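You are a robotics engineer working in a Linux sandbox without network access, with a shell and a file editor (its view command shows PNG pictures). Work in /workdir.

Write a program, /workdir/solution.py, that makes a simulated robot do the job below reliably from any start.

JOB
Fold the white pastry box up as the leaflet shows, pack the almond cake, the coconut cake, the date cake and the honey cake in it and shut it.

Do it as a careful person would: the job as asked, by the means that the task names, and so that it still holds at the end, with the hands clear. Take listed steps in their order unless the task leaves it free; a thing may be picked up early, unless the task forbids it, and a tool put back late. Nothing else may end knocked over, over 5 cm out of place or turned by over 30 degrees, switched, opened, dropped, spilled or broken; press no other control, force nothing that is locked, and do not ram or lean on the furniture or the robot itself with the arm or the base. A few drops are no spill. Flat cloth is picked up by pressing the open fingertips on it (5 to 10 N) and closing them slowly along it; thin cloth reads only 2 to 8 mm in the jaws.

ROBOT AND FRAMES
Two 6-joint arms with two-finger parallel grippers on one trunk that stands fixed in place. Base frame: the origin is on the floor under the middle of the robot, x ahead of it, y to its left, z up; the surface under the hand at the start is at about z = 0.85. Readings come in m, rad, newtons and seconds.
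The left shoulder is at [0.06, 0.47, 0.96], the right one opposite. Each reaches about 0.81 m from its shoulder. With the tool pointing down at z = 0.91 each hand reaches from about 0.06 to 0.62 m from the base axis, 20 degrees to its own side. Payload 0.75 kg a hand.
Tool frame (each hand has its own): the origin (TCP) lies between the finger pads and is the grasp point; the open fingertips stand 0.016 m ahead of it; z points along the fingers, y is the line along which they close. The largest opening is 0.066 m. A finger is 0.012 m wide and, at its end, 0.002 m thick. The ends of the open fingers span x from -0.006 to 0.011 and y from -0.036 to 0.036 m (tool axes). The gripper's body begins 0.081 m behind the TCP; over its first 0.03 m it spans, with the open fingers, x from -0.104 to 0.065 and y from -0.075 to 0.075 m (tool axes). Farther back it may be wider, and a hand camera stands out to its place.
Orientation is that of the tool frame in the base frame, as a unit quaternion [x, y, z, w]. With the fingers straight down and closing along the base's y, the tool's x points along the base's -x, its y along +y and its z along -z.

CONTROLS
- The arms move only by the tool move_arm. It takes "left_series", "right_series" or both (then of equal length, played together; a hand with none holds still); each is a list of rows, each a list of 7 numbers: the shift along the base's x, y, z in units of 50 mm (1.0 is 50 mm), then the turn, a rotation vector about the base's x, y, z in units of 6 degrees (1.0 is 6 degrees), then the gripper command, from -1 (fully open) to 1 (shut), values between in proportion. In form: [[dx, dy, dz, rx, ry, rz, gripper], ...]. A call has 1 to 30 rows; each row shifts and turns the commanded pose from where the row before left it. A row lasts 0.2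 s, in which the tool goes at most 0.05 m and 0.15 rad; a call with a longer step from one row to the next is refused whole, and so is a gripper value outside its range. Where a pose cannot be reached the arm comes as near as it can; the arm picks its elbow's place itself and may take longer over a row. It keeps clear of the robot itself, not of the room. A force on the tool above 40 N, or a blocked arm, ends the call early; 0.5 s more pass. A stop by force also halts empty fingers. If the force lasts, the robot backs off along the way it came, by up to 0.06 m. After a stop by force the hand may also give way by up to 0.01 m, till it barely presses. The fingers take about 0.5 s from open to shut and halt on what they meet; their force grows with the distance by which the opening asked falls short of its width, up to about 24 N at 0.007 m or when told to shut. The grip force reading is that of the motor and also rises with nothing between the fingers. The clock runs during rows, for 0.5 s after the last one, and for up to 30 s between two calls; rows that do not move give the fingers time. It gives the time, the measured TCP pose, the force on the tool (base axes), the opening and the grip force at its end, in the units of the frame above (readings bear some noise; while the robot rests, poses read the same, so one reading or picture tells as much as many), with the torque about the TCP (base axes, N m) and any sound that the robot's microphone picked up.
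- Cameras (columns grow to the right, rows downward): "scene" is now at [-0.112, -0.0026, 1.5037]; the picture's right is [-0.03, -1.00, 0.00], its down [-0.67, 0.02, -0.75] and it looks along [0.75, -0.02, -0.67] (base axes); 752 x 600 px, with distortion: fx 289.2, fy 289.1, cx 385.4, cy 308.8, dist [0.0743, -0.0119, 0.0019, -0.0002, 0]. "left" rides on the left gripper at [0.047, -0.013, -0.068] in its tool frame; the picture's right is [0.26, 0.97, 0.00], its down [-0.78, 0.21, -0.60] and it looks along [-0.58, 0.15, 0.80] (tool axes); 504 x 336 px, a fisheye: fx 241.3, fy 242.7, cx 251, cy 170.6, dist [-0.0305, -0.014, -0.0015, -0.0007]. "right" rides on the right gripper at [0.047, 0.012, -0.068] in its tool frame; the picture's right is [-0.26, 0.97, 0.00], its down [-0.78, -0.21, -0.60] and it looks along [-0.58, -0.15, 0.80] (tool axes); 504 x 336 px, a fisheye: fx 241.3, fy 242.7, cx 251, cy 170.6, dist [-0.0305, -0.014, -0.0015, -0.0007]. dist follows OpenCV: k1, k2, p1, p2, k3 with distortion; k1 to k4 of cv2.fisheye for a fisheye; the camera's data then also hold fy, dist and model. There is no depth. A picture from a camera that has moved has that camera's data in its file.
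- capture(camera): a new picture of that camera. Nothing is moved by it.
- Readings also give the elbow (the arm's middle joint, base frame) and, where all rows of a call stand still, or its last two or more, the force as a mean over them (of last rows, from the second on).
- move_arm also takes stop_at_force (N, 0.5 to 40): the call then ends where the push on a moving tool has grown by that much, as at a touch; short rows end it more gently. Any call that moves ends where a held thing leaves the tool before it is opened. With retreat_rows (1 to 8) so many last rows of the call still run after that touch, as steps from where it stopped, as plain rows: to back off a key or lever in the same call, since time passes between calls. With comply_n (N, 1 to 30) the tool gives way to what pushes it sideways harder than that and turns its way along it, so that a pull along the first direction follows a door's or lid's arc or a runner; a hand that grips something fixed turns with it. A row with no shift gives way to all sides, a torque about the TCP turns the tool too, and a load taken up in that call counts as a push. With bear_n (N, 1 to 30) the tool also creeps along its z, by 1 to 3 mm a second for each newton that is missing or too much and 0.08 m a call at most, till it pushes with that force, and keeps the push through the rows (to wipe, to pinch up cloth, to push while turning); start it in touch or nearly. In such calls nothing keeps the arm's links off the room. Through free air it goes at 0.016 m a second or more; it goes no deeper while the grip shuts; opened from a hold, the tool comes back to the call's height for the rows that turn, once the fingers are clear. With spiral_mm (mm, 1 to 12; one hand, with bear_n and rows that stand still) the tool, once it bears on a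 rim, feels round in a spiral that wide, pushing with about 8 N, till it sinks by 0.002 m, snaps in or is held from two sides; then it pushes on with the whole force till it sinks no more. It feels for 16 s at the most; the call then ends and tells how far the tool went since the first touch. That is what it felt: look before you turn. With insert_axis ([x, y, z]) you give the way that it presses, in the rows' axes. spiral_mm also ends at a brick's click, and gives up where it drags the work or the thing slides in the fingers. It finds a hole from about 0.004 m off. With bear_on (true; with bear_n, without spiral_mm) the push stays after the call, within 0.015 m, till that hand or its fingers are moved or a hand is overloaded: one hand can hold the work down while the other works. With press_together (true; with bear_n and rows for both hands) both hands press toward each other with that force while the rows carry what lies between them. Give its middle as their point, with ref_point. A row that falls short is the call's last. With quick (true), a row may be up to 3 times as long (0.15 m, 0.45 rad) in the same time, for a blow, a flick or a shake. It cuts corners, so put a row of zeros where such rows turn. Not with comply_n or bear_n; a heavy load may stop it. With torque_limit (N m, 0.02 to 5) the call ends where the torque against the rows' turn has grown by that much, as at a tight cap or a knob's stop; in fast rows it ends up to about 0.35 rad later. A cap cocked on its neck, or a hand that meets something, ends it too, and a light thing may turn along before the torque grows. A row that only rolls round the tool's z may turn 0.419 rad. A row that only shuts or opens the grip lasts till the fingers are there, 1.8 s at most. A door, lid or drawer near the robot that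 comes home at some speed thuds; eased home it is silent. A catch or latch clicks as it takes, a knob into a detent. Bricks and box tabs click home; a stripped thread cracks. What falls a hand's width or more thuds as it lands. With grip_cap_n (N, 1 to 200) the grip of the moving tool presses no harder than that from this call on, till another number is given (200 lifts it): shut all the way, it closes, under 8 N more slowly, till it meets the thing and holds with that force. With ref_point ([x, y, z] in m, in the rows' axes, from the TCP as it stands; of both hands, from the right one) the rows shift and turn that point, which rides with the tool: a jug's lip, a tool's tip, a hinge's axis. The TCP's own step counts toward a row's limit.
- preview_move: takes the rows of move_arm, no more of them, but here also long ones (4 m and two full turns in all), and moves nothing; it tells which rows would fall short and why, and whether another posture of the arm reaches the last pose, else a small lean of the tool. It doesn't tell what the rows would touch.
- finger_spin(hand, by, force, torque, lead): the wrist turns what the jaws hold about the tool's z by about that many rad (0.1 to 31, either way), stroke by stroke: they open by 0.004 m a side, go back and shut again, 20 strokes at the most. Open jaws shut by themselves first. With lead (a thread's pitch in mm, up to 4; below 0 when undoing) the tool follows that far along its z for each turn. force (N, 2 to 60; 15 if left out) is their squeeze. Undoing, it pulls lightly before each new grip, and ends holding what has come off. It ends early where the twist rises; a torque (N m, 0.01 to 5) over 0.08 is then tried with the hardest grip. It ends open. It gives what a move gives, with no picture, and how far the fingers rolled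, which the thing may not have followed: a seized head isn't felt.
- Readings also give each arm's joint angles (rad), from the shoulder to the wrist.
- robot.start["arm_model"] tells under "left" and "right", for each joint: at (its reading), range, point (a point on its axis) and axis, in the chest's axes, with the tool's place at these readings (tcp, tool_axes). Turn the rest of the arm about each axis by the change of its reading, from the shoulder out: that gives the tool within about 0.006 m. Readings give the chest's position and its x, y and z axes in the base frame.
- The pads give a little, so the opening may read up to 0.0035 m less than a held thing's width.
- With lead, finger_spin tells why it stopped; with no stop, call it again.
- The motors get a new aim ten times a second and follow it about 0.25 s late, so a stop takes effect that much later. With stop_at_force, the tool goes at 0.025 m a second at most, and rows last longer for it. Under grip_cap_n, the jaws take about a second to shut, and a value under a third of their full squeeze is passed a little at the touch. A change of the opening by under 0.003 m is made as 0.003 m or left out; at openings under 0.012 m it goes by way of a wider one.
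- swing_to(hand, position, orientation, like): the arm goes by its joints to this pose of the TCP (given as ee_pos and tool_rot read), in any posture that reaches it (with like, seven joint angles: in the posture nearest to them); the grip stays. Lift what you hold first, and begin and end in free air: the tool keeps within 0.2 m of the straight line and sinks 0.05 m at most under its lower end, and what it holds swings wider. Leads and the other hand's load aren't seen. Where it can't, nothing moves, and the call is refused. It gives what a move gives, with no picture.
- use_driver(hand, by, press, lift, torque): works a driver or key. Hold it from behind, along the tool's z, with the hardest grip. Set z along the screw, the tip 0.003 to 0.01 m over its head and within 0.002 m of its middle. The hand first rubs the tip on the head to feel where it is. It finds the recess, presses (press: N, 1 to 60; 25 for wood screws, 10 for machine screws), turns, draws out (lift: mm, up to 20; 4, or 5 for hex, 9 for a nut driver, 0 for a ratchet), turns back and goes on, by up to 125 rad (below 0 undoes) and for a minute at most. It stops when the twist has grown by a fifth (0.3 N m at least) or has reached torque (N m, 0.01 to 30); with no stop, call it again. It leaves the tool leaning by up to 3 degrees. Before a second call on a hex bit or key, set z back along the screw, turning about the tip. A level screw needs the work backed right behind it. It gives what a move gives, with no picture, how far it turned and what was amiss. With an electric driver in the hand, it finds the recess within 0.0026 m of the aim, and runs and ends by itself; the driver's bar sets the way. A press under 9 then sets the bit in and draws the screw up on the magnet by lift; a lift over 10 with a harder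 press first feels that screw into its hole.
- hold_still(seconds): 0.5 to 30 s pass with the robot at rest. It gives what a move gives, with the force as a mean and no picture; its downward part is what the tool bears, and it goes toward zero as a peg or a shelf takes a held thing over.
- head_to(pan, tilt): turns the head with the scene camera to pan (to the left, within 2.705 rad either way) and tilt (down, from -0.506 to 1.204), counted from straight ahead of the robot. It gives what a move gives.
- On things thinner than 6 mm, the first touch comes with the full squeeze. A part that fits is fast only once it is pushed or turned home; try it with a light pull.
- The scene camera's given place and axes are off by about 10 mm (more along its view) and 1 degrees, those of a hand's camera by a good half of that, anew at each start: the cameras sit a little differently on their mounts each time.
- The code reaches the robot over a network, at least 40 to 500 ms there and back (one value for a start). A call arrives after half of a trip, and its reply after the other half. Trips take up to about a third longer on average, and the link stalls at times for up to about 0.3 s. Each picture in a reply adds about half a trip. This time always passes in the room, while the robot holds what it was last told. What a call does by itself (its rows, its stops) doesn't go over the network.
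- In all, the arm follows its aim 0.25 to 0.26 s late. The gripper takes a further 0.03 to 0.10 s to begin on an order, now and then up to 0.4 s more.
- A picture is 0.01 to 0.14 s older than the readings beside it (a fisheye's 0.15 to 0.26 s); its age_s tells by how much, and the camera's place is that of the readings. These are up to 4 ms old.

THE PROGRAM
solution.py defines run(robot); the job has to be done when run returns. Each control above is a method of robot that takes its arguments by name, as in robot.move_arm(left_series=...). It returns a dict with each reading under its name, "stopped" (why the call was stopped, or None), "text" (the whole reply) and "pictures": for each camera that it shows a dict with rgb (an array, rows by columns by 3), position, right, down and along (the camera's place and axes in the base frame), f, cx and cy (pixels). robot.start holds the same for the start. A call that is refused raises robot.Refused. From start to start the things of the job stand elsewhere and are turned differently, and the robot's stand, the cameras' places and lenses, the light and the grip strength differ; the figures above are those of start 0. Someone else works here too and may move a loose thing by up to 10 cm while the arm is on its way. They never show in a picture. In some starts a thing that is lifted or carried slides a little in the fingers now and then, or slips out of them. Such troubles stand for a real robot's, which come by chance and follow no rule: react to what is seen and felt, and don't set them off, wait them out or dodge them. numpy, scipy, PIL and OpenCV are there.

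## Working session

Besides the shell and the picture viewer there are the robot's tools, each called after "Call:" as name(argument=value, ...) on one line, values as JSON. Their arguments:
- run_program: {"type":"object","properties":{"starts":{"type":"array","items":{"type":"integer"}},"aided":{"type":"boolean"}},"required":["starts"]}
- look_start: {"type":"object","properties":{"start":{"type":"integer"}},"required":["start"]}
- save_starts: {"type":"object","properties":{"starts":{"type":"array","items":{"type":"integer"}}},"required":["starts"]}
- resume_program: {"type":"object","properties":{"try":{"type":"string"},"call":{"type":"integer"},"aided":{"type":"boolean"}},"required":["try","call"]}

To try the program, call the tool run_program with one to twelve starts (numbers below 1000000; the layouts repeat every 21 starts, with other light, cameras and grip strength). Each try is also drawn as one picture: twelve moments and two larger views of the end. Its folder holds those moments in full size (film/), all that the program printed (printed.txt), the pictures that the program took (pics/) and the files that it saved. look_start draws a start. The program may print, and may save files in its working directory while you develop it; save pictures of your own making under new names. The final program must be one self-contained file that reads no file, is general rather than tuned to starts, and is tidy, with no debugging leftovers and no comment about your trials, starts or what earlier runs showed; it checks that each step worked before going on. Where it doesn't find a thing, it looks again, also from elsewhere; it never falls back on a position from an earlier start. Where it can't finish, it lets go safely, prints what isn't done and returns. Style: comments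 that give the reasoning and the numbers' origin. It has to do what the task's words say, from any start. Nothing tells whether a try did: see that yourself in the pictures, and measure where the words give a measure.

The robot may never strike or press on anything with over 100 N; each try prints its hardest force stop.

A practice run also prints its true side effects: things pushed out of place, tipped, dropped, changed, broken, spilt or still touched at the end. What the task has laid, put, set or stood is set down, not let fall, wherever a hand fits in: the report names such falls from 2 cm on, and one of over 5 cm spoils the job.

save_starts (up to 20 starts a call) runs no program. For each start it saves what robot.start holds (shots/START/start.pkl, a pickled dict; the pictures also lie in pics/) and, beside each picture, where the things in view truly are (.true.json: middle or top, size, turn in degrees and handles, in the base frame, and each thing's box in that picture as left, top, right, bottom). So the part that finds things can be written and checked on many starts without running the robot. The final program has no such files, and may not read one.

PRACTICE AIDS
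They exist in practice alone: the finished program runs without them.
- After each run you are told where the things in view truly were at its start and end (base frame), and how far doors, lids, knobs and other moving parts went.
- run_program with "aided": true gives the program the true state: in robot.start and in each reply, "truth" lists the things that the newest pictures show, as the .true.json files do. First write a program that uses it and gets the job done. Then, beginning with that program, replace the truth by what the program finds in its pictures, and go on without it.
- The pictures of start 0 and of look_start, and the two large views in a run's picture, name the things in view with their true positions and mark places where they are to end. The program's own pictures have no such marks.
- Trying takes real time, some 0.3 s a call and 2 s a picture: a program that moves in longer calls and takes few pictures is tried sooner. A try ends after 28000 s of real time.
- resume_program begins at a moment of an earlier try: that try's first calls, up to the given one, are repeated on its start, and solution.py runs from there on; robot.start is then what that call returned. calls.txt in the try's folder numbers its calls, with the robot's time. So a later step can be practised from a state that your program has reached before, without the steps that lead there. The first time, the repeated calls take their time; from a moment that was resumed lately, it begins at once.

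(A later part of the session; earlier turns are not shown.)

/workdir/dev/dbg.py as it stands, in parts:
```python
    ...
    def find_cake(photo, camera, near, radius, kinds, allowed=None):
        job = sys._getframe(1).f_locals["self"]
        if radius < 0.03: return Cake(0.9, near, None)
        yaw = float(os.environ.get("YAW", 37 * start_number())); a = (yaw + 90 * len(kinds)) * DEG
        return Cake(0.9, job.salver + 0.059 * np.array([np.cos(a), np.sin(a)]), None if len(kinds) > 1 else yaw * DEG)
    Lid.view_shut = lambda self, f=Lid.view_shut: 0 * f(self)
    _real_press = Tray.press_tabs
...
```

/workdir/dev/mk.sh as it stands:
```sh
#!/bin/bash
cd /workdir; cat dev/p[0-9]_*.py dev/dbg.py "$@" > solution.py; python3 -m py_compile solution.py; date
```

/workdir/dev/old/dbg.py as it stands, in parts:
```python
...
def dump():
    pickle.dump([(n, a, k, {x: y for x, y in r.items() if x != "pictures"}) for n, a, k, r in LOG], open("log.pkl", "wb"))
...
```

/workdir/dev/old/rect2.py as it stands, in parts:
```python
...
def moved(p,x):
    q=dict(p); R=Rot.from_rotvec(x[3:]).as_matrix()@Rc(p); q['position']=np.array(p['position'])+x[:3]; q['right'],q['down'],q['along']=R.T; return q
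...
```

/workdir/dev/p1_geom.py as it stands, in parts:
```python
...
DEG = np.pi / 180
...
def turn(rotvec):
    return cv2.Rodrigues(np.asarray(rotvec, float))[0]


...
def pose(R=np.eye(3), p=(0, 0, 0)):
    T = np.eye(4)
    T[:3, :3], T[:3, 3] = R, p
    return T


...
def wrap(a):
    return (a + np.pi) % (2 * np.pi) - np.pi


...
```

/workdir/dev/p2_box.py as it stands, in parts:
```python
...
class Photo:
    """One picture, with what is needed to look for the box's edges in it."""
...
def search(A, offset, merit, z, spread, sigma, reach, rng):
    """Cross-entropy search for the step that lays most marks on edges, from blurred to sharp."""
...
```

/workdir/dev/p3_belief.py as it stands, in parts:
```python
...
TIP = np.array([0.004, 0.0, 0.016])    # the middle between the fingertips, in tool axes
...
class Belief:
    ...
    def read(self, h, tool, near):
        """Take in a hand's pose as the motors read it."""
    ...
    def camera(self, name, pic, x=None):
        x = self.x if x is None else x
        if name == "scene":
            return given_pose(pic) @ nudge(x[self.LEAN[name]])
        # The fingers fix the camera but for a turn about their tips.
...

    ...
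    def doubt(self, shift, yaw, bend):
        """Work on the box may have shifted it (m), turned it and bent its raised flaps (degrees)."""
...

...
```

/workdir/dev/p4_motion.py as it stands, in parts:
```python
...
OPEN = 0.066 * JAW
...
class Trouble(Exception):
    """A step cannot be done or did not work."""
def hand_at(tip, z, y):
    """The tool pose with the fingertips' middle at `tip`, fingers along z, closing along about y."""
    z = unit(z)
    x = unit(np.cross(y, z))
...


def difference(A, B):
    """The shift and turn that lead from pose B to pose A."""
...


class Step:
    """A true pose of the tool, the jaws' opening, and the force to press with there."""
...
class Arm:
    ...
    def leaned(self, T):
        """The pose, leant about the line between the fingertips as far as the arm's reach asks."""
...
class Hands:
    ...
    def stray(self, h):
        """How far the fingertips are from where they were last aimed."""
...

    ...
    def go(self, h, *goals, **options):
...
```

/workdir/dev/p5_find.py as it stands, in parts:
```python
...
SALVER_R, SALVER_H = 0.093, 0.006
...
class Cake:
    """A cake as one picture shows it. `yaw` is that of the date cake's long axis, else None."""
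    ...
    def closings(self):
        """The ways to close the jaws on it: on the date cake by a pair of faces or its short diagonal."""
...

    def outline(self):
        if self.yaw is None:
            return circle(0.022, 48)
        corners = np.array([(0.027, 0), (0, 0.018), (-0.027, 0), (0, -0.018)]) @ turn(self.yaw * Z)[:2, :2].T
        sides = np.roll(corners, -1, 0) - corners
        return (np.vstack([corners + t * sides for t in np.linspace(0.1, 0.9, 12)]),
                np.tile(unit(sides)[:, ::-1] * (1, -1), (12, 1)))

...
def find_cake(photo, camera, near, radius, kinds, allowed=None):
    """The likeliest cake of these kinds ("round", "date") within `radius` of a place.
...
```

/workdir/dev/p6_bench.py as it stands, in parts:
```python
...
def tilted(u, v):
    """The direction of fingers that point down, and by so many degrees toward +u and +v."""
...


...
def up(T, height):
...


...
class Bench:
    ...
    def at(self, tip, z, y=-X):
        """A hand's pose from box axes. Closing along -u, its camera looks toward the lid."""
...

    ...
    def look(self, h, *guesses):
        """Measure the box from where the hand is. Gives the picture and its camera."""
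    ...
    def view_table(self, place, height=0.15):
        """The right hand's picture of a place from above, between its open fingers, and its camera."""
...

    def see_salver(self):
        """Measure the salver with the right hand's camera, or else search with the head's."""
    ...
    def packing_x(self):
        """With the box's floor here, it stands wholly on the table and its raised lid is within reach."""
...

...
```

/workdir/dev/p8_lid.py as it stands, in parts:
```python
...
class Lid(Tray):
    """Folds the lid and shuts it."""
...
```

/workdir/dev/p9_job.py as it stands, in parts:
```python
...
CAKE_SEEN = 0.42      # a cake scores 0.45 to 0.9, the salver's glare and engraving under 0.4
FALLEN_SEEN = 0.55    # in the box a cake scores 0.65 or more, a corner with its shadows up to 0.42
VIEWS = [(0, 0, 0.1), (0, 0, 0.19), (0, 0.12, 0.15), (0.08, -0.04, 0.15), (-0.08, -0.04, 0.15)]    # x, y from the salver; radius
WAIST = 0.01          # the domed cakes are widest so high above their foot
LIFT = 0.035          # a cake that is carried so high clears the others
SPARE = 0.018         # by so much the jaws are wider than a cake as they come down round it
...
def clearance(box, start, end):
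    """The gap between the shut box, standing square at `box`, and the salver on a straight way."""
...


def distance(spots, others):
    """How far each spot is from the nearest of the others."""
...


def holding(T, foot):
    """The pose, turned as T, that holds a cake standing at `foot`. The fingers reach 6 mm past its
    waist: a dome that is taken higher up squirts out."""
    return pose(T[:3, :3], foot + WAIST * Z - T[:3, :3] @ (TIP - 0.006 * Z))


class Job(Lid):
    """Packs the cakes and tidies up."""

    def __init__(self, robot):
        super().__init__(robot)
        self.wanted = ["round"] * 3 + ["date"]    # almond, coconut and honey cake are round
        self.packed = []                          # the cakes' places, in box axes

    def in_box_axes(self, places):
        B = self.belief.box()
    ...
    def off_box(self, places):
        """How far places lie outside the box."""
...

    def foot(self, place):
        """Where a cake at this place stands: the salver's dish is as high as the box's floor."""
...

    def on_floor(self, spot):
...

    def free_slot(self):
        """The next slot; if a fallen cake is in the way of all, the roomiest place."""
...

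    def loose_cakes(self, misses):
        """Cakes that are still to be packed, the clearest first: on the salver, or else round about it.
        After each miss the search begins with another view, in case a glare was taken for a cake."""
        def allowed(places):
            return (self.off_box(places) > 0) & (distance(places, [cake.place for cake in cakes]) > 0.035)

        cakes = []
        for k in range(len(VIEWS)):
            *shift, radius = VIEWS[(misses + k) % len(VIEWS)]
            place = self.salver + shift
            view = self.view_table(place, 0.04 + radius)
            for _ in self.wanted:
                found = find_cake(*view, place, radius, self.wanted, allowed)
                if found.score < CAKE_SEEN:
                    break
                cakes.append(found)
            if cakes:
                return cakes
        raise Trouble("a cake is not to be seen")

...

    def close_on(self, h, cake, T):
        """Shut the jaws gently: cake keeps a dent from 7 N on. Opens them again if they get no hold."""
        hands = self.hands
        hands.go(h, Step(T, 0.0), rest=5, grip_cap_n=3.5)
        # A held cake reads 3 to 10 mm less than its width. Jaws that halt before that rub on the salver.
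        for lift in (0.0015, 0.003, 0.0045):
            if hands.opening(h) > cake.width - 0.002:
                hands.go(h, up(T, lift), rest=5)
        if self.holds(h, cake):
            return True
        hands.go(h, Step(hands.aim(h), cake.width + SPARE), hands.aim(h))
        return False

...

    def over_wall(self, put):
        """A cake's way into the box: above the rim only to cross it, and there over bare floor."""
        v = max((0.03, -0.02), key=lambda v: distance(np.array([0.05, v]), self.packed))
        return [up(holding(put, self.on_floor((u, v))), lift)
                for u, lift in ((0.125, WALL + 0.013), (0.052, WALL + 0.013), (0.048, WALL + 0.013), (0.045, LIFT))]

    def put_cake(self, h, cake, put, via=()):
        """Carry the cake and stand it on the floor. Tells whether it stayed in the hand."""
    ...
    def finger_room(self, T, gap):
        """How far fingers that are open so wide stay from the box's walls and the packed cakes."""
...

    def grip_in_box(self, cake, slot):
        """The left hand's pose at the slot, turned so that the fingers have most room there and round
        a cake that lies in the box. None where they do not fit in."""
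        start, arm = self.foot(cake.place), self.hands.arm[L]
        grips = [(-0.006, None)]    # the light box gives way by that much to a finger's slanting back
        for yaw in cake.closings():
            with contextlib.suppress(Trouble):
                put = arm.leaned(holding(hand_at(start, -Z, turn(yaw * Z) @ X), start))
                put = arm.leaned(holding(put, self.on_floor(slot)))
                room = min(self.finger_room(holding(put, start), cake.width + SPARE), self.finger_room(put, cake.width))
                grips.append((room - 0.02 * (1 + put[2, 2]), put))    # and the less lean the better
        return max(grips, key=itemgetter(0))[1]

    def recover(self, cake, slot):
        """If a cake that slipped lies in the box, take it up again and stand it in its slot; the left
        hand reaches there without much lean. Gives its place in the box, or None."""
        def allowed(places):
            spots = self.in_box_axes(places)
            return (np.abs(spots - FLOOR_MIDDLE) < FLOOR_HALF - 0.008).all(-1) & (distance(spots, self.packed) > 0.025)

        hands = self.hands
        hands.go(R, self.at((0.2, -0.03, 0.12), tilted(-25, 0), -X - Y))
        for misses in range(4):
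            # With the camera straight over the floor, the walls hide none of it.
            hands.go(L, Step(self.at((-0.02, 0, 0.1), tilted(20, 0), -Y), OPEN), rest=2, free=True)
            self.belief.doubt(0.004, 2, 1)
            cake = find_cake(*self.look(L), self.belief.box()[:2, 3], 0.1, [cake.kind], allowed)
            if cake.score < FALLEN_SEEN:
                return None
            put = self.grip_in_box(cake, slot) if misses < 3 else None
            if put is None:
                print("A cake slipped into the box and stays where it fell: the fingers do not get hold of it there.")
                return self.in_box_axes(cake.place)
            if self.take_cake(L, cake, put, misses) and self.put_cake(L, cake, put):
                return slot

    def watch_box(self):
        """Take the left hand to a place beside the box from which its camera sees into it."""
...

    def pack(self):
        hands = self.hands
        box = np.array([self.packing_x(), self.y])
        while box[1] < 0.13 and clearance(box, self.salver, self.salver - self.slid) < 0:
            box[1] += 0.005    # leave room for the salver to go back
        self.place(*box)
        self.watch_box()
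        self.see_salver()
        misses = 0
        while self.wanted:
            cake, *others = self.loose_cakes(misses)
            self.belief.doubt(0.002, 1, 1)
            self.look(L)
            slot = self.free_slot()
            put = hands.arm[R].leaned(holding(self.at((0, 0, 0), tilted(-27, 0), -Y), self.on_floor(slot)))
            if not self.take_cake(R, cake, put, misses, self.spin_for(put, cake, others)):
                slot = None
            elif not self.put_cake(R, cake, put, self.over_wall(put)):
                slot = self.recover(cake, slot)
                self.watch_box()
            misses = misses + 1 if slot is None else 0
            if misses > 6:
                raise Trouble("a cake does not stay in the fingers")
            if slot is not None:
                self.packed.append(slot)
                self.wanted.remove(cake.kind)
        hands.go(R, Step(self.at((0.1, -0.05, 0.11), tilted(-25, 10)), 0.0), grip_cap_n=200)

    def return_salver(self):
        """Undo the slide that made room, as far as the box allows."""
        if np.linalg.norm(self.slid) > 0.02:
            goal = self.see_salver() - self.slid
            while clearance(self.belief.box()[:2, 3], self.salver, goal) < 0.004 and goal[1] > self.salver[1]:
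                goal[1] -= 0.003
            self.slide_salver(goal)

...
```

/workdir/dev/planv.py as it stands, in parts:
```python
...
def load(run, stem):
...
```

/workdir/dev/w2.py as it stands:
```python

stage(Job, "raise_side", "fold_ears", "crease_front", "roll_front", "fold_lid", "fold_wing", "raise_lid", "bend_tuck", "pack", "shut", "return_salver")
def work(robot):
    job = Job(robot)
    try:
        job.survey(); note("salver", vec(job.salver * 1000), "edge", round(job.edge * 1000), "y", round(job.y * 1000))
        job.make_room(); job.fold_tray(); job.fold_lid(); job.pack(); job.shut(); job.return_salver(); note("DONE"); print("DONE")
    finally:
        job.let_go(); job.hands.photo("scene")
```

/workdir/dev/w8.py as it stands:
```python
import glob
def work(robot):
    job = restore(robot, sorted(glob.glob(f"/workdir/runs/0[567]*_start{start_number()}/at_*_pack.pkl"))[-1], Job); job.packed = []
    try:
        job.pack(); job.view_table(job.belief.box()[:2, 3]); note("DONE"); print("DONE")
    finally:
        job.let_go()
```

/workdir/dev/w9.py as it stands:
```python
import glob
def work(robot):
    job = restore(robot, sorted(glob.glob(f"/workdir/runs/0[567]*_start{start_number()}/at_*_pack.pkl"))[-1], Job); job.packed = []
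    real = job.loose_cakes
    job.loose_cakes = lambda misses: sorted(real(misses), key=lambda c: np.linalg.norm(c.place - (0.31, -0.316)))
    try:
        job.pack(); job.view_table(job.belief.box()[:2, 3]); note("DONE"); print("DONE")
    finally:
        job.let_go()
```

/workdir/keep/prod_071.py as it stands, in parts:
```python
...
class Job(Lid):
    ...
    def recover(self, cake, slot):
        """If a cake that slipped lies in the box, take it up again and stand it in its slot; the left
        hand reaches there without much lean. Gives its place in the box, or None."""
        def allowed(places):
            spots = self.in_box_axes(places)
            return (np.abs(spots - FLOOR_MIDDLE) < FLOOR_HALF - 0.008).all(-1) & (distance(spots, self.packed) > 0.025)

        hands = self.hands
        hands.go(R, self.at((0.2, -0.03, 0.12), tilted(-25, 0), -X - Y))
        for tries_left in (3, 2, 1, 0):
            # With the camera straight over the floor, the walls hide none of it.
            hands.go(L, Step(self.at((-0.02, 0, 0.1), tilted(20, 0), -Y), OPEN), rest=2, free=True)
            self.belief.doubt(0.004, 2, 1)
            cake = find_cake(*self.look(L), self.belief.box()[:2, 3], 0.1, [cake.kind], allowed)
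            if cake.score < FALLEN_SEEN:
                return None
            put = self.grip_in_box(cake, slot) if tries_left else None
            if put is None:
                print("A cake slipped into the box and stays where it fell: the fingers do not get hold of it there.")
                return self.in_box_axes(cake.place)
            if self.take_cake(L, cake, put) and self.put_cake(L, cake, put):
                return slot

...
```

Call:
resume_program(try="076_start92", call=168, aided=true)

```text
start 92: the program ran to its end; ended at 471 s after 80 calls; force stops 0; side effects: none; picture: runs/080_start92/film.png
truly, at the start (base frame, m): white pastry box middle [0.395, 0.179, 0.851], turned -104.0 degrees; almond cake middle [0.434, -0.194, 0.864], turned 74.0 degrees; white pastry box inside top [0.397, 0.179, 0.853], turned -104.0 degrees; coconut cake middle [0.393, -0.121, 0.864], turned -16.0 degrees; date cake middle [0.36, -0.235, 0.863], turned -16.0 degrees; honey cake middle [0.319, -0.162, 0.863], turned 74.0 degrees; white pastry box front wall middle [0.299, 0.203, 0.851], turned to -0.0 degrees (shut 90.0, open 0.0); white pastry box right front ear middle [0.271, 0.097, 0.851], turned to -0.0 degrees (shut 90.0, open 0.0); white pastry box wall top middle [0.274, 0.209, 0.851], turned to -0.0 degrees (shut 90.0, open 0.0); white pastry box right side middle [0.369, 0.073, 0.851], turned to 0.0 degrees (shut 90.0, open 0.0); white pastry box inner wall middle [0.249, 0.215, 0.851], turned to -0.0 degrees (shut 90.0, open 0.0); white pastry box left front ear middle [0.322, 0.309, 0.851], turned to 0.0 degrees (shut 90.0, open 0.0); cake salver middle [0.377, -0.178, 0.853], turned 29.0 degrees; white pastry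 box left side middle [0.421, 0.285, 0.851], turned to 0.0 degrees (shut 90.0, open 0.0); white pastry box back wall middle [0.492, 0.156, 0.851], turned to -0.0 degrees (shut 90.0, open 0.0); white pastry box right back ear middle [0.465, 0.05, 0.851], turned to 0.0 degrees (shut 90.0, open 0.0)
truly, at the end (base frame, m): white pastry box middle [0.274, 0.091, 0.851], turned -90.0 degrees; almond cake middle [0.432, -0.195, 0.864], turned 74.0 degrees; white pastry box inside top [0.275, 0.091, 0.853], turned -90.0 degrees; coconut cake middle [0.394, -0.12, 0.864], turned -16.0 degrees; date cake middle [0.359, -0.235, 0.863], turned -16.0 degrees; honey cake middle [0.317, -0.164, 0.863], turned 74.0 degrees; cake salver middle [0.377, -0.178, 0.853], turned 29.0 degrees; white pastry box left side middle [0.274, 0.178, 0.874], turned to 89.3 degrees (shut 90.0, open 0.0); white pastry box left front ear middle [0.201, 0.15, 0.874], turned to 89.6 degrees (shut 90.0, open 0.0); white pastry box wall top middle [0.2, 0.092, 0.897], turned to 89.7 degrees (shut 90.0, open 0.0); white pastry box left lid wing middle [0.424, 0.172, 0.941], turned to 90.7 degrees (shut 90.0, open 0.0); white pastry box left back ear middle [0.348, 0.152, 0.874], turned to 89.4 degrees (shut 90.0, open 0.0); white pastry box inner wall middle [0.204, 0.092, 0.874], turned to 89.4 degrees (shut 90.0, open 0.0); white pastry box front wall middle [0.197, 0.092, 0.874], turned to 89.3 degrees (shut 90.0, open 0.0); white pastry box right lid wing middle [0.424, 0.011, 0.941], turned to 97.8 degrees (shut 90.0, open 0.0); white pastry box right side middle [0.273, 0.005, 0.874], turned to 90.5 degrees (shut 90.0, open 0.0)
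truly, parts that move: white pastry box front wall turns from 90 (shut) to 0 (open) degrees: -0 at the start, -0 to 90.6 on the way, 89.3 at the end; white pastry box right front ear turns from 90 (shut) to 0 (open) degrees: -0 at the start, -78.5 to 172 on the way, 89.6 at the end; white pastry box wall top turns from 90 (shut) to 0 (open) degrees: -0 at the start, -0 to 90.5 on the way, 89.7 at the end; white pastry box right side turns from 90 (shut) to 0 (open) degrees: 0 at the start, 0 to 160.8 on the way, 90.5 at the end; white pastry box inner wall turns from 90 (shut) to 0 (open) degrees: -0 at the start, -0 to 132.6 on the way, 89.4 at the end; white pastry box left front ear turns from 90 (shut) to 0 (open) degrees: 0 at the start, -78.9 to 172 on the way, 89.6 at the end; white pastry box left side turns from 90 (shut) to 0 (open) degrees: 0 at the start, 0 to 161.4 on the way, 89.3 at the end; white pastry box back wall turns from 90 (shut) to 0 (open) degrees: -0 at the start, -2.3 to 88.1 on the way, 27.9 at the end
```

```bash
cd /workdir && grep -E "^G" runs/080_start92/out.txt | cut -c1-200
```

```text
G date off 0 stride 0.001 lim 2 F0 -0.1,0.8,2.6 F1 0.8,-0.9,2.7 tip 15.9 None
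G date off 0 stride 0.001 lim 2 F0 -0.1,-0.1,2.2 F1 -0.8,-0.5,2.7 tip 15.1 None
G date off 0 stride 0.0015 lim 2 F0 0.9,0.9,2.0 F1 0.8,0.6,1.7 tip 15.3 None
G date off 0.024 stride 0.001 lim 2.5 F0 0.6,0.2,1.3 F1 -0.2,-0.9,-0.5 tip 22.8 stopped in row 14 (right hand): the force on the tool changed by as much as was asked; the commanded pose now lies on th
G date off -0.024 stride 0.001 lim 2.5 F0 -0.7,-0.8,1.8 F1 0.7,0.0,-0.6 tip 22.7 stopped in row 14 (right hand): the force on the tool changed by as much as was asked; the commanded pose now lies on t
G round off 0 stride 0.001 lim 2 F0 -0.6,0.3,1.5 F1 1.0,0.2,1.9 tip 16.6 None
G round off 0 stride 0.001 lim 2 F0 0.4,0.4,2.6 F1 1.3,0.0,2.4 tip 17.8 None
G round off 0 stride 0.0015 lim 2 F0 0.2,-0.1,2.3 F1 1.0,-0.3,2.6 tip 17.4 None
G round off 0.024 stride 0.001 lim 2.5 F0 0.8,0.4,2.0 F1 1.8,0.0,-0.1 tip 23.6 stopped in row 14 (right hand): the force on the tool changed by as much as was asked; the commanded pose now lies on the
G round off -0.024 stride 0.001 lim 2.5 F0 -0.7,0.2,2.5 F1 -2.6,-1.1,-0.5 tip 22.6 stopped in row 17 (right hand): the force on the tool changed by as much as was asked; the commanded pose now lies on
G round off 0 stride 0.001 lim 2 F0 1.2,-0.4,2.9 F1 1.1,-0.1,3.0 tip 16.9 None
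G round off 0 stride 0.001 lim 2 F0 1.1,0.2,2.6 F1 -0.8,0.4,3.3 tip 17.3 None
G round off 0 stride 0.0015 lim 2 F0 0.7,0.3,2.2 F1 0.4,0.4,3.5 tip 17.0 None
G round off 0.024 stride 0.001 lim 2.5 F0 1.1,1.4,2.1 F1 1.2,1.2,-0.7 tip 23.2 stopped in row 14 (right hand): the force on the tool changed by as much as was asked; the commanded pose now lies on the
G round off -0.024 stride 0.001 lim 2.5 F0 -0.2,0.3,2.2 F1 -0.1,0.4,-1.3 tip 22.9 stopped in row 16 (right hand): the force on the tool changed by as much as was asked; the commanded pose now lies on 
G date off 0 stride 0.001 lim 2 F0 -0.4,-0.4,2.7 F1 0.2,0.1,-1.2 tip 13.6 stopped in row 18 (right hand): the force on the tool changed by as much as was asked; the commanded pose now lies on the row'
G date off 0 stride 0.001 lim 2 F0 -0.4,-0.5,2.1 F1 -0.5,-0.4,2.3 tip 20.9 None
G date off 0 stride 0.0015 lim 2 F0 0.8,0.5,1.7 F1 0.7,0.4,1.1 tip 21.5 None
G date off 0.024 stride 0.001 lim 2.5 F0 1.2,0.7,2.1 F1 -0.4,0.3,4.8 tip 22.7 None
G date off -0.024 stride 0.001 lim 2.5 F0 0.2,0.9,2.8 F1 -1.3,-0.6,3.1 tip 22.2 None
```

```bash
cd /workdir && grep -E "\) cake" runs/080_start92/out.txt | cut -c1-100; cat > dev/kinds2.py <<'EOF'
import sys, pickle; sys.path.insert(0, "/workdir/dev")
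from planv import *
rows = pickle.load(open("/workdir/dev/kinds.pkl", "rb")); out = []; seen = set()
for run, stem, cam, close, name, place, yaw in rows:
    key = (run.split("_")[1], close, name, tuple(np.round(place / 0.01)), tuple(np.round(cam[:3, 3] / 0.03)))
    if key in seen: continue
    seen.add(key); ph = Photo(load(run, stem))
    r, d = (find_cake(ph, cam, place, 0.018, [k]) for k in ("round", "date"))
    out.append((run, stem, cam, close, name, place, yaw, r.score, d.score, r.place, d.place, d.yaw))
pickle.dump(out, open("/workdir/dev/kinds2.pkl", "wb")); print(len(out))
for close in (False, True):
    for name in ("almo", "coco", "hone", "date"):
        v = np.array([(o[7], o[8]) for o in out if o[3] == close and o[4] == name]); m = v[:, 1] - v[:, 0]
        print(close, name, len(v), "round", np.percentile(v[:, 0], [0, 10, 50, 100]).round(2), "date", np.percentile(v[:, 1], [0, 10, 50, 100]).round(2), "date-round", np.sort(m)[[0, 1, 2, len(m) // 2, -3, -2, -1]].round(2))
EOF
time python3 dev/kinds2.py
```

```text
  (173) cake 0.71 160 date err 2,-3 yaw -16.0
  (173) cake 0.70  almo err 1,-3
  (173) cake 0.71  hone err 3,0
  (173) cake 0.46 50 coco err 5,-10
  (175) cake 0.77 165 date err 5,-4 yaw -16.0
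  (193) cake 0.60  almo err 4,-2
  (211) cake 0.56  hone err 2,-4
  (229) cake 0.50 160 coco err 10,-12
428
False almo 65 round [0.4  0.48 0.69 0.88] date [0.24 0.29 0.34 0.5 ] date-round [-0.59 -0.58 -0.56 -0.34 -0.08 -0.03  0.01]
False coco 60 round [0.25 0.4  0.69 0.91] date [0.19 0.23 0.33 0.48] date-round [-0.68 -0.68 -0.67 -0.33 -0.01  0.02  0.12]
False hone 56 round [0.4  0.58 0.72 0.83] date [0.25 0.27 0.35 0.49] date-round [-0.49 -0.48 -0.48 -0.35 -0.11 -0.11  0.  ]
False date 57 round [0.31 0.38 0.49 0.71] date [0.4  0.58 0.72 0.79] date-round [-0.12 -0.08 -0.01  0.22  0.37  0.37  0.37]
True almo 51 round [0.45 0.58 0.69 0.82] date [0.35 0.39 0.42 0.57] date-round [-0.41 -0.4  -0.39 -0.26 -0.1  -0.09 -0.08]
True coco 48 round [0.38 0.54 0.7  0.81] date [0.29 0.38 0.47 0.57] date-round [-0.39 -0.37 -0.37 -0.21 -0.07 -0.06 -0.04]
True hone 45 round [0.38 0.49 0.58 0.77] date [0.33 0.37 0.39 0.44] date-round [-0.38 -0.38 -0.35 -0.21 -0.09 -0.07  0.01]
True date 46 round [0.36 0.43 0.49 0.59] date [0.65 0.68 0.73 0.78] date-round [0.11 0.13 0.14 0.24 0.33 0.34 0.38]
real	3m38.834s
user	3m32.034s
sys	0m1.075s
```

```bash
cd /workdir && cp dev/p9_job.py keep/p9_before_gentle.py && python3 - <<'EOF'
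p = "dev/p5_find.py"; s = open(p).read()
s = s.replace('''    def outline(self):
''', '''    def holding(self, T, foot):
        """The pose, turned as T, that holds it as it stands at `foot`. The fingers reach 6 mm past a domed
        cake's waist (10 mm up), else it squirts out. On the date cake they stay above the salver's rim."""
        return pose(T[:3, :3], foot + (0.01 if self.yaw is None else 0.014) * Z - T[:3, :3] @ (TIP - 0.006 * Z))

    def outline(self):
''')
open(p, "w").write(s)

p = "dev/p9_job.py"; s = open(p).read()
def cut(a, b, new):
    global s
    s = s[:s.index(a)] + new + s[s.index(b):]
cut("def holding(T, foot):", "class Job(", "")
s = s.replace("WAIST = 0.01          # the domed cakes are widest so high above their foot\n", "")
s = s.replace("VIEWS = [(0, 0, 0.1), (0, 0, 0.19), (0, 0.12, 0.15), (0.08, -0.04, 0.15), (-0.08, -0.04, 0.15)]    # x, y from the salver; radius\n",
              "# Where to look for cakes: x and y from the salver, and the radius of the search.\nVIEWS = [(0, 0, 0.1), (0, 0, 0.19), (0, 0.12, 0.15), (0.08, -0.04, 0.15), (-0.08, -0.04, 0.15)]\n")
cut("    def loose_cakes(", "    def close_on(", '''    def loose_cakes(self):
        """Cakes that are still to be packed, the clearest first: on the salver, or else round about it.
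        After each miss the search begins with another view, in case a glare was taken for a cake."""
        def allowed(places):
            return (self.off_box(places) > 0.01) & (distance(places, [cake.place for cake in cakes]) > 0.035)

        cakes, kinds = [], list(self.wanted)
        for k in range(len(VIEWS)):
            *shift, radius = VIEWS[(self.misses + k) % len(VIEWS)]
            place = self.salver + shift
            view = self.view_table(place, 0.04 + radius)
            while kinds and (found := find_cake(*view, place, radius, kinds, allowed)).score > CAKE_SEEN:
                cakes.append(found)
                kinds.remove(found.kind)
            if cakes:
                return cakes
        raise Trouble("a cake is not to be seen")

    def grip_for(self, cake, put, others):
        """The pose to grip a cake in: `put`, turned about the upright so that the cake will stand level in
        the box. The least turn that keeps the fingers off the others, the box and the salver's rim."""
        def grip(spin):
            return cake.holding(pose(turn(spin * Z)) @ put, self.foot(cake.place))

        def merit(spin):
            T = grip(spin)
            try:
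                lean = np.linalg.norm(difference(self.hands.arm[R].leaned(up(T, 0.09)), T)[3:])
            except Trouble:
                return -1
            fingers = cake.place + np.outer((1, -1), T[:2, 1]) * (cake.width + SPARE) / 2
            inside = SALVER_R - distance(np.vstack([cake.place, fingers]), self.salver)
            room = min(0, *distance(fingers, [other.place for other in others]) - 0.036, *self.off_box(fingers) - 0.02)
            return room + min(0, *inside[1:] * np.sign(inside[0]) - 0.013) - 0.003 * abs(spin) - 0.04 * lean

        return grip(max(wrap(2 * (cake.closings() - np.arctan2(put[1, 1], put[0, 1]))) / 2, key=merit))

    def sight(self, h, cake, grip, kinds):
        """A last look from the posture of the grip takes out the arm's errors, and shows if it was moved."""
        self.hands.go(h, Step(up(grip, 0.09), OPEN), up(grip @ pose(p=-0.054 * Z), 0.015), rest=2, free=True)
        photo = self.hands.photo(h)
        return find_cake(photo, self.belief.camera(h, photo.pic), cake.place, 0.018, kinds)

    def take_cake(self, h, cake, grip):
        """Come down round a cake that was just sighted, and grip it. Tells whether it is held."""
        hands, T = self.hands, cake.holding(grip, self.foot(cake.place))
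        if cake.score > CAKE_SEEN - 0.03 * min(self.misses, 3):    # a faint one counts once it was found anew
            hands.go(h, Step(up(T, 0.036), cake.width + SPARE), up(T, 0.026))
            # Slowly past the cakes' tops: should a finger land on one, it stops short of the 7 N that dent it.
            if not hands.go(h, up(T, 0.007), stride=0.001, stop_at_force=2.5 + 0.25 * self.misses):
                hands.go(h, T, rest=1)
                if hands.stray(h)[2] < 0.007 and self.close_on(h, cake, T):
                    return True
        hands.go(h, up(T, 0.06), up(T, 0.09))
        return False

''')
s = s.replace("        self.packed = []                          # the cakes' places, in box axes\n",
              "        self.packed = []                          # the cakes' places, in box axes\n        self.misses = 0                           # attempts that failed since a cake was packed\n")
s = s.replace("Shut the jaws gently: cake keeps a dent from 7 N on. Opens them again", "Shut the jaws gently on a cake. Opens them again")
s = s.replace("    def over_wall(self, put):", "    def over_wall(self, cake, put):").replace("up(holding(put, self.on_floor((u, v))), lift)", "up(cake.holding(put, self.on_floor((u, v))), lift)")
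s = s.replace("arm.leaned(holding(hand_at(", "arm.leaned(cake.holding(hand_at(").replace("arm.leaned(holding(put,", "arm.leaned(cake.holding(put,")
s = s.replace("self.finger_room(holding(put, start)", "self.finger_room(cake.holding(put, start)")
s = s.replace("        for misses in range(4):\n", "        for tries_left in (3, 2, 1, 0):\n").replace("if misses < 3 else None", "if tries_left else None")
s = s.replace('''            if self.take_cake(L, cake, put, misses) and self.put_cake(L, cake, put):
''', '''            cake = self.sight(L, cake, cake.holding(put, self.foot(cake.place)), [cake.kind])
            if self.take_cake(L, cake, put) and self.put_cake(L, cake, put):
''')
cut("    def pack(self):", "    def return_salver(", '''    def pack_one(self):
        """Bring the next cake into the box. Tells whether it got there."""
        cake, *others = self.loose_cakes()
        self.belief.doubt(0.002, 1, 1)
        self.look(L)
        slot = self.free_slot()
        put = self.hands.arm[R].leaned(cake.holding(self.at((0, 0, 0), tilted(-27, 0), -Y), self.on_floor(slot)))
        for _ in range(2):    # only from close by are the kinds told apart for sure
            grip, kind = self.grip_for(cake, put, others), cake.kind
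            cake = self.sight(R, cake, grip, self.wanted)
            if cake.kind == kind:
                break
        else:
            return False
        put = cake.holding(put, self.on_floor(slot))
        if not self.take_cake(R, cake, grip):
            return False
        if not self.put_cake(R, cake, put, self.over_wall(cake, put)):
            slot = self.recover(cake, slot)
            self.watch_box()
        if slot is not None:
            self.packed.append(slot)
            self.wanted.remove(cake.kind)
        return slot is not None

    def pack(self):
        box = np.array([self.packing_x(), self.y])
        while box[1] < 0.13 and clearance(box, self.salver, self.salver - self.slid) < 0:
            box[1] += 0.005    # leave room for the salver to go back
        self.place(*box)
        self.watch_box()
        self.see_salver()
        while self.wanted:
            self.misses = 0 if self.pack_one() else self.misses + 1
            if self.misses > 7:
                raise Trouble("a cake does not stay in the fingers")
        self.hands.go(R, Step(self.at((0.1, -0.05, 0.11), tilted(-25, 10)), 0.0), grip_cap_n=200)

''')
open(p, "w").write(s)
EOF
grep -n "holding(" dev/p9_job.py | grep -v "cake.holding"; sed -i 's/job.packed = \[\]/job.packed = []; job.misses = 0/' dev/w8.py dev/w9.py; sed -i 's/lambda misses: sorted(real(misses)/lambda: sorted(real()/' dev/w9.py; cat dev/dry.sh; grep -n "def view_table" -A14 dev/p6_bench.py
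```

```text
#!/bin/bash
# dry.sh layout...
for k in "$@"; do echo "-- $k"; START=$k python3 /workdir/dev/fake.py $k 2>&1 | grep -v '^ *[~^]*$' | grep -v "^  File.*\(fake\|in move\|in go\|in joints\|in run\|play\|in line\|in leaned\|wrapped\)" | grep -v "^    " | cut -c1-250 | tail -${N:-16}; done
132:    def view_table(self, place, height=0.15):
133-        """The right hand's picture of a place from above, between its open fingers, and its camera."""
134-        T = lying(*place) @ hand_at((0.2 * height, -0.35 * height, height), tilted(-12, 0), -X)
135-        self.hands.go(R, self.risen(R, 0.07), Step(T, OPEN), rest=2, free=True)
136-        photo = self.hands.photo(R)
137-        return photo, self.belief.camera(R, photo.pic)
138-
139-    def see_salver(self):
140-        """Measure the salver with the right hand's camera, or else search with the head's."""
141-        hands = self.hands
142-        for height in (0.15, 0.19, 0.17, 0.21):
143-            score, place = find_salver(*self.view_table(self.salver, height), self.salver, (0.22, 0.22))
144-            if score < SALVER_SEEN:
145-                hands.go(R, lying(0.3, -0.35) @ hand_at((0, 0, 0.2), -Z, -X))
146-                photo = hands.photo("scene")
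```

```bash
cd /workdir && python3 - <<'EOF'
p = "dev/dbg.py"; s = open(p).read()
s = s.replace("        if radius < 0.03: return Cake(0.9, near, None)\n", "        if radius < 0.03: return sys._getframe(1).f_locals['cake']\n")
s = s.replace("    Lid.view_shut = lambda self", '''    _grip_for = Job.grip_for
    def grip_for(self, cake, put, others):
        T = _grip_for(self, cake, put, others); f = cake.place + np.outer((1, -1), T[:2, 1]) * (cake.width + SPARE) / 2
        lean = np.linalg.norm(difference(self.hands.arm[R].leaned(up(T, 0.09)), T)[3:]) / DEG
        if os.environ.get("GRIPS"): print(f"{cake.kind[0]} spin {difference(T, put)[5] / DEG:.0f} r {distance(f, self.salver).max() * 1000:.0f} lean {lean:.0f}", end="; ")
        return T
    Job.grip_for = grip_for
    Lid.view_shut = lambda self''')
open(p, "w").write(s)
EOF
dev/mk.sh dev/w2.py; for k in 0 1 2 3 4 5 6 7 8 9 10 11 12 13 14 15 16 17 18 19 20; do GRIPS=1 N=4 dev/dry.sh $k | grep -v "hands 1[4-9] mm\|hands 20 mm" | tr '\n' ' ' | cut -c1-230; echo; done
```

```text
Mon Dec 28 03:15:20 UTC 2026
-- 0 r spin 60 r 80 lean 0; r spin 0 r 67 lean 0; r spin 60 r 80 lean 0; d spin 56 r 83 lean 0; DONE end: call 251 time 486 

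-- 1 call 239  right limit 51 q5 11 jump 1 call 240  right limit 26 q5 10 jump 30 DONE end: call 251 time 480 

-- 2 r spin 0 r 74 lean 0; r spin 50 r 78 lean 0; r spin 0 r 74 lean 0; d spin 18 r 83 lean 0; call 244  right limit 28 q5 12 jump 27 DONE end: call 262 time 499 

-- 3 r spin 0 r 77 lean 0; r spin -40 r 80 lean 0; r spin 0 r 77 lean 0; d spin -13 r 83 lean 0; DONE end: call 274 time 516 

-- 4 r spin 30 r 79 lean 0; r spin -10 r 77 lean 0; r spin 30 r 79 lean 0; d spin 24 r 83 lean 0; DONE end: call 271 time 518 

-- 5 r spin -60 r 78 lean 0; r spin 0 r 70 lean 0; r spin -60 r 78 lean 0; d spin -51 r 83 lean 0; DONE end: call 251 time 477 

-- 6 r spin -20 r 79 lean 0; r spin 20 r 77 lean 0; r spin -20 r 79 lean 0; d spin -14 r 83 lean 0; DONE end: call 265 time 500 

-- 7 r spin 0 r 72 lean 0; r spin 50 r 80 lean 0; r spin 0 r 72 lean 0; d spin 23 r 83 lean 0; DONE end: call 277 time 525 

-- 8 r spin 0 r 78 lean 0; r spin -40 r 78 lean 0; r spin 0 r 78 lean 0; d spin -8 r 83 lean 0; DONE end: call 264 time 498 

-- 9 r spin 40 r 77 lean 0; r spin 0 r 79 lean 0; r spin 40 r 77 lean 0; d spin 29 r 83 lean 0; DONE end: call 254 time 492 

-- 10 r spin -50 r 80 lean 0; r spin 0 r 72 lean 0; r spin -50 r 80 lean 0; d spin -46 r 83 lean 0; DONE end: call 271 time 507 

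-- 11 r spin -20 r 77 lean 0; r spin 20 r 79 lean 0; r spin -20 r 77 lean 0; d spin -9 r 83 lean 0; DONE end: call 271 time 510 

-- 12 r spin 0 r 70 lean 0; r spin 60 r 78 lean 0; r spin 0 r 70 lean 0; d spin 28 r 83 lean 0; DONE end: call 245 time 474 

-- 13 r spin 0 r 80 lean 0; r spin -30 r 80 lean 0; r spin 0 r 80 lean 0; d spin -3 r 83 lean 0; call 234  right limit 28 q5 11 jump 27 DONE end: call 245 time 472 

-- 14 r spin 40 r 79 lean 0; r spin 0 r 77 lean 0; r spin 40 r 79 lean 0; d spin 34 r 83 lean 0; DONE end: call 277 time 521 

-- 15 r spin -50 r 78 lean 0; r spin 0 r 74 lean 0; r spin -50 r 78 lean 0; d spin -41 r 83 lean 0; DONE end: call 277 time 515 

-- 16 r spin -10 r 79 lean 0; r spin 30 r 77 lean 0; r spin -10 r 79 lean 0; d spin -4 r 83 lean 0; DONE end: call 274 time 519 

-- 17 r spin 0 r 68 lean 0; r spin 60 r 80 lean 0; r spin 0 r 68 lean 0; d spin 33 r 83 lean 0; DONE end: call 280 time 531 

-- 18 r spin 10 r 78 lean 0; r spin -30 r 78 lean 0; r spin 10 r 78 lean 0; d spin 2 r 83 lean 0; DONE end: call 271 time 508 

-- 19 r spin 50 r 77 lean 0; r spin 0 r 75 lean 0; r spin 50 r 77 lean 0; d spin 39 r 83 lean 0; DONE end: call 280 time 532 

-- 20 r spin -40 r 80 lean 0; r spin 0 r 76 lean 0; r spin -40 r 80 lean 0; d spin -36 r 83 lean 0; DONE end: call 265 time 505 
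```

```bash
cd /workdir && cat dev/p[0-9]_*.py > keep/prod_081.py && dev/mk.sh dev/w8.py
```

```text
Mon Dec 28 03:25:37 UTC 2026
```

Call:
resume_program(try="076_start94", call=172, aided=true)

```text
start 94: the program ran to its end; ended at 588 s after 75 calls; force stops 0; side effects: cake salver was pushed out of place; picture: runs/081_start94/film.png
truly, at the start (base frame, m): white pastry box middle [0.361, 0.221, 0.851], turned -79.0 degrees; almond cake middle [0.387, -0.041, 0.864], turned 172.0 degrees; white pastry box inside top [0.363, 0.222, 0.853], turned -79.0 degrees; coconut cake middle [0.319, -0.091, 0.864], turned 82.0 degrees; date cake middle [0.437, -0.108, 0.863], turned 82.0 degrees; honey cake middle [0.37, -0.158, 0.863], turned 172.0 degrees; white pastry box back wall middle [0.459, 0.241, 0.851], turned to -0.0 degrees (shut 90.0, open 0.0); white pastry box left back ear middle [0.437, 0.347, 0.851], turned to 0.0 degrees (shut 90.0, open 0.0); white pastry box left side middle [0.34, 0.328, 0.851], turned to 0.0 degrees (shut 90.0, open 0.0); white pastry box lid middle [0.551, 0.259, 0.851], turned to 0.0 degrees (shut 90.0, open 0.0); white pastry box left lid wing middle [0.534, 0.357, 0.851], turned to 0.0 degrees (shut 90.0, open 0.0); cake salver middle [0.378, -0.099, 0.853], turned 127.0 degrees; white pastry box right back ear middle [0.479, 0.134, 0.851], turned to 0.0 degrees (shut 90.0, open 0.0); white pastry box front wall middle [0.264, 0.202, 0.851], turned to -0.0 degrees (shut 90.0, open 0.0); white pastry box right side middle [0.382, 0.114, 0.851], turned to 0.0 degrees (shut 90.0, open 0.0); white pastry box left front ear middle [0.24, 0.309, 0.851], turned to -0.0 degrees (shut 90.0, open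 0.0)
truly, at the end (base frame, m): white pastry box middle [0.335, 0.096, 0.851], turned -90.0 degrees; almond cake middle [0.315, 0.085, 0.863], turned 175.0 degrees; white pastry box inside top [0.337, 0.096, 0.853], turned -90.0 degrees; coconut cake middle [0.314, 0.132, 0.863], turned 48.0 degrees; date cake middle [0.364, 0.056, 0.862], turned 123.0 degrees; honey cake middle [0.362, 0.111, 0.862], turned 177.0 degrees; white pastry box wall top middle [0.262, 0.096, 0.897], turned to 87.8 degrees (shut 90.0, open 0.0); white pastry box front wall middle [0.258, 0.096, 0.874], turned to 89.4 degrees (shut 90.0, open 0.0); white pastry box right side middle [0.336, 0.01, 0.874], turned to 90.6 degrees (shut 90.0, open 0.0); white pastry box left front ear middle [0.261, 0.154, 0.874], turned to 89.6 degrees (shut 90.0, open 0.0); white pastry box left side middle [0.335, 0.183, 0.874], turned to 89.9 degrees (shut 90.0, open 0.0); white pastry box right back ear middle [0.408, 0.036, 0.874], turned to 90.7 degrees (shut 90.0, open 0.0); white pastry box right lid wing middle [0.484, 0.018, 0.943], turned to 98.6 degrees (shut 90.0, open 0.0); white pastry box left back ear middle [0.407, 0.158, 0.874], turned to 91.0 degrees (shut 90.0, open 0.0); white pastry box back wall middle [0.431, 0.097, 0.863], turned to 29.8 degrees (shut 90.0, open 0.0); white pastry box lid middle [0.495, 0.097, 0.93], turned to 22.3 degrees (shut 90.0, open 0.0)
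truly, parts that move: white pastry box back wall turns from 90 (shut) to 0 (open) degrees: -0 at the start, -2 to 89.3 on the way, 29.8 at the end; white pastry box left back ear turns from 90 (shut) to 0 (open) degrees: 0 at the start, -78.9 to 172 on the way, 91 at the end; white pastry box left side turns from 90 (shut) to 0 (open) degrees: 0 at the start, 0 to 161.5 on the way, 89.9 at the end; white pastry box lid turns from 90 (shut) to 0 (open) degrees: 0 at the start, -0.3 to 54.7 on the way, 22.3 at the end; white pastry box left lid wing turns from 90 (shut) to 0 (open) degrees: 0 at the start, 0 to 172 on the way, 91 at the end; white pastry box right back ear turns from 90 (shut) to 0 (open) degrees: 0 at the start, -77.8 to 172 on the way, 90.7 at the end; white pastry box front wall turns from 90 (shut) to 0 (open) degrees: -0 at the start, -0 to 90.6 on the way, 89.4 at the end; white pastry box right side turns from 90 (shut) to 0 (open) degrees: 0 at the start, 0 to 160.7 on the way, 90.6 at the end
DONE
```

```bash
cd /workdir && cat > dev/packlog.sh <<'EOF'
#!/bin/bash
for r in "$@"; do echo "== $r"; grep -E "\) cake|take_cake|close_on|DONE|TROUBLE|STOP" /workdir/runs/$r/out.txt | sed -n '/) cake/,$p' | sed -E 's/^\[([0-9]+) [0-9]+s\] /\1 /; s/:[0-9]+ [RL] [-0-9]+,[-0-9]+,/ z/; s/ +\|  */ |/' | cut -c1-130; done
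EOF
chmod +x dev/packlog.sh; dev/packlog.sh 081_start94
```

```text
== 081_start94
  (183) cake 0.86  coco err -5,5
  (183) cake 0.72  hone err -3,1
  (183) cake 0.62  date err 3,1 yaw 87.0
  (183) cake 0.40 30 hone err 31,-4
  (186) cake 0.69  coco err -8,10
187 take_cake z34 off -1,-1,0 F 0,2,2 op 64.1 |
188 take_cake z14 off -1,-1,0 F 0,1,3 op 64.1 |
189 take_cake z9 off -1,-2,1 F 1,2,6 op 64.1 |
190 close_on z6 off -1,-2,-1 F 0,1,3 op 40.8 |alm=379,-104,864 cak=376,-163,853 coc=315,-161,864  
  (196) cake 0.70  hone err -3,3
  (196) cake 0.62  date err 3,1 yaw 87.0
  (196) cake 0.39 35 hone err 31,-4
  (199) cake 0.58  hone err 0,7
200 take_cake z34 off -1,-2,0 F 1,1,3 op 65.1 |
201 take_cake z13 off -2,-2,-1 F 0,0,2 op 65.1 |
202 take_cake z7 off -2,-2,-1 F 1,1,3 op 65.1 |
203 close_on z6 off -2,-3,-1 F 1,-1,4 op 40.2 |alm=380,-103,864 cak=377,-163,853 dat=436,-165,863 hon=371,-221,864  
  (209) cake 0.63  date err 3,0 yaw 87.0
  (209) cake 0.32 150 date err -119,-61 yaw 87.0
  (212) cake 0.75 85 date err 0,5 yaw 87.0
  (214) cake 0.70 85 date err -5,6 yaw 87.0
215 take_cake z39 off -2,-1,2 F 0,0,2 op 53.1 |
216 take_cake z33 off -1,-1,15 F 0,2,-1 op 53.1 |STOP in row 6 (right hand): the force on the tool changed by as much as 
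217 take_cake z103 off -1,-2,2 F -1,-1,-4 op 53.1 |
  (219) cake 0.75  almo err -5,5
  (219) cake 0.61 85 date err -5,5 yaw 87.0
  (222) cake 0.60  almo err -5,3
223 take_cake z35 off -1,0,1 F -1,1,3 op 65.1 |
224 take_cake z16 off -1,0,1 F 0,1,2 op 65.1 |
225 take_cake z9 off -1,0,2 F -1,0,2 op 65.1 |
226 close_on z8 off -1,0,0 F 0,0,2 op 40.5 |alm=379,-102,864  
  (232) cake 0.55 85 date err -6,7 yaw 87.0
  (235) cake 0.64 85 date err -5,7 yaw 87.0
236 take_cake z36 off 1,-3,-2 F 1,-2,2 op 53.1 |
237 take_cake z20 off -1,0,2 F -1,0,3 op 53.1 |
238 take_cake z13 off -1,1,2 F 0,0,3 op 53.1 |
239 close_on z11 off 0,-1,0 F 1,0,2 op 28.5 |dat=434,-163,863  
DONE
```

```bash
cd /workdir && sed -i 's/stop_at_force=2.5 + 0.25 \* self.misses/stop_at_force=3 + 0.2 * self.misses/' dev/p9_job.py && cat dev/p[0-9]_*.py > solution.py && python3 -m py_compile solution.py && cp solution.py keep/prod_082.py && awk 'length > 130 {print FNR": "$0}' solution.py
```

```text
1971:         return min((FLOOR_HALF - np.abs(spots - FLOOR_MIDDLE)).min(), distance(spots[corners[:, 2] > 0], self.packed).min() - 0.02)
```

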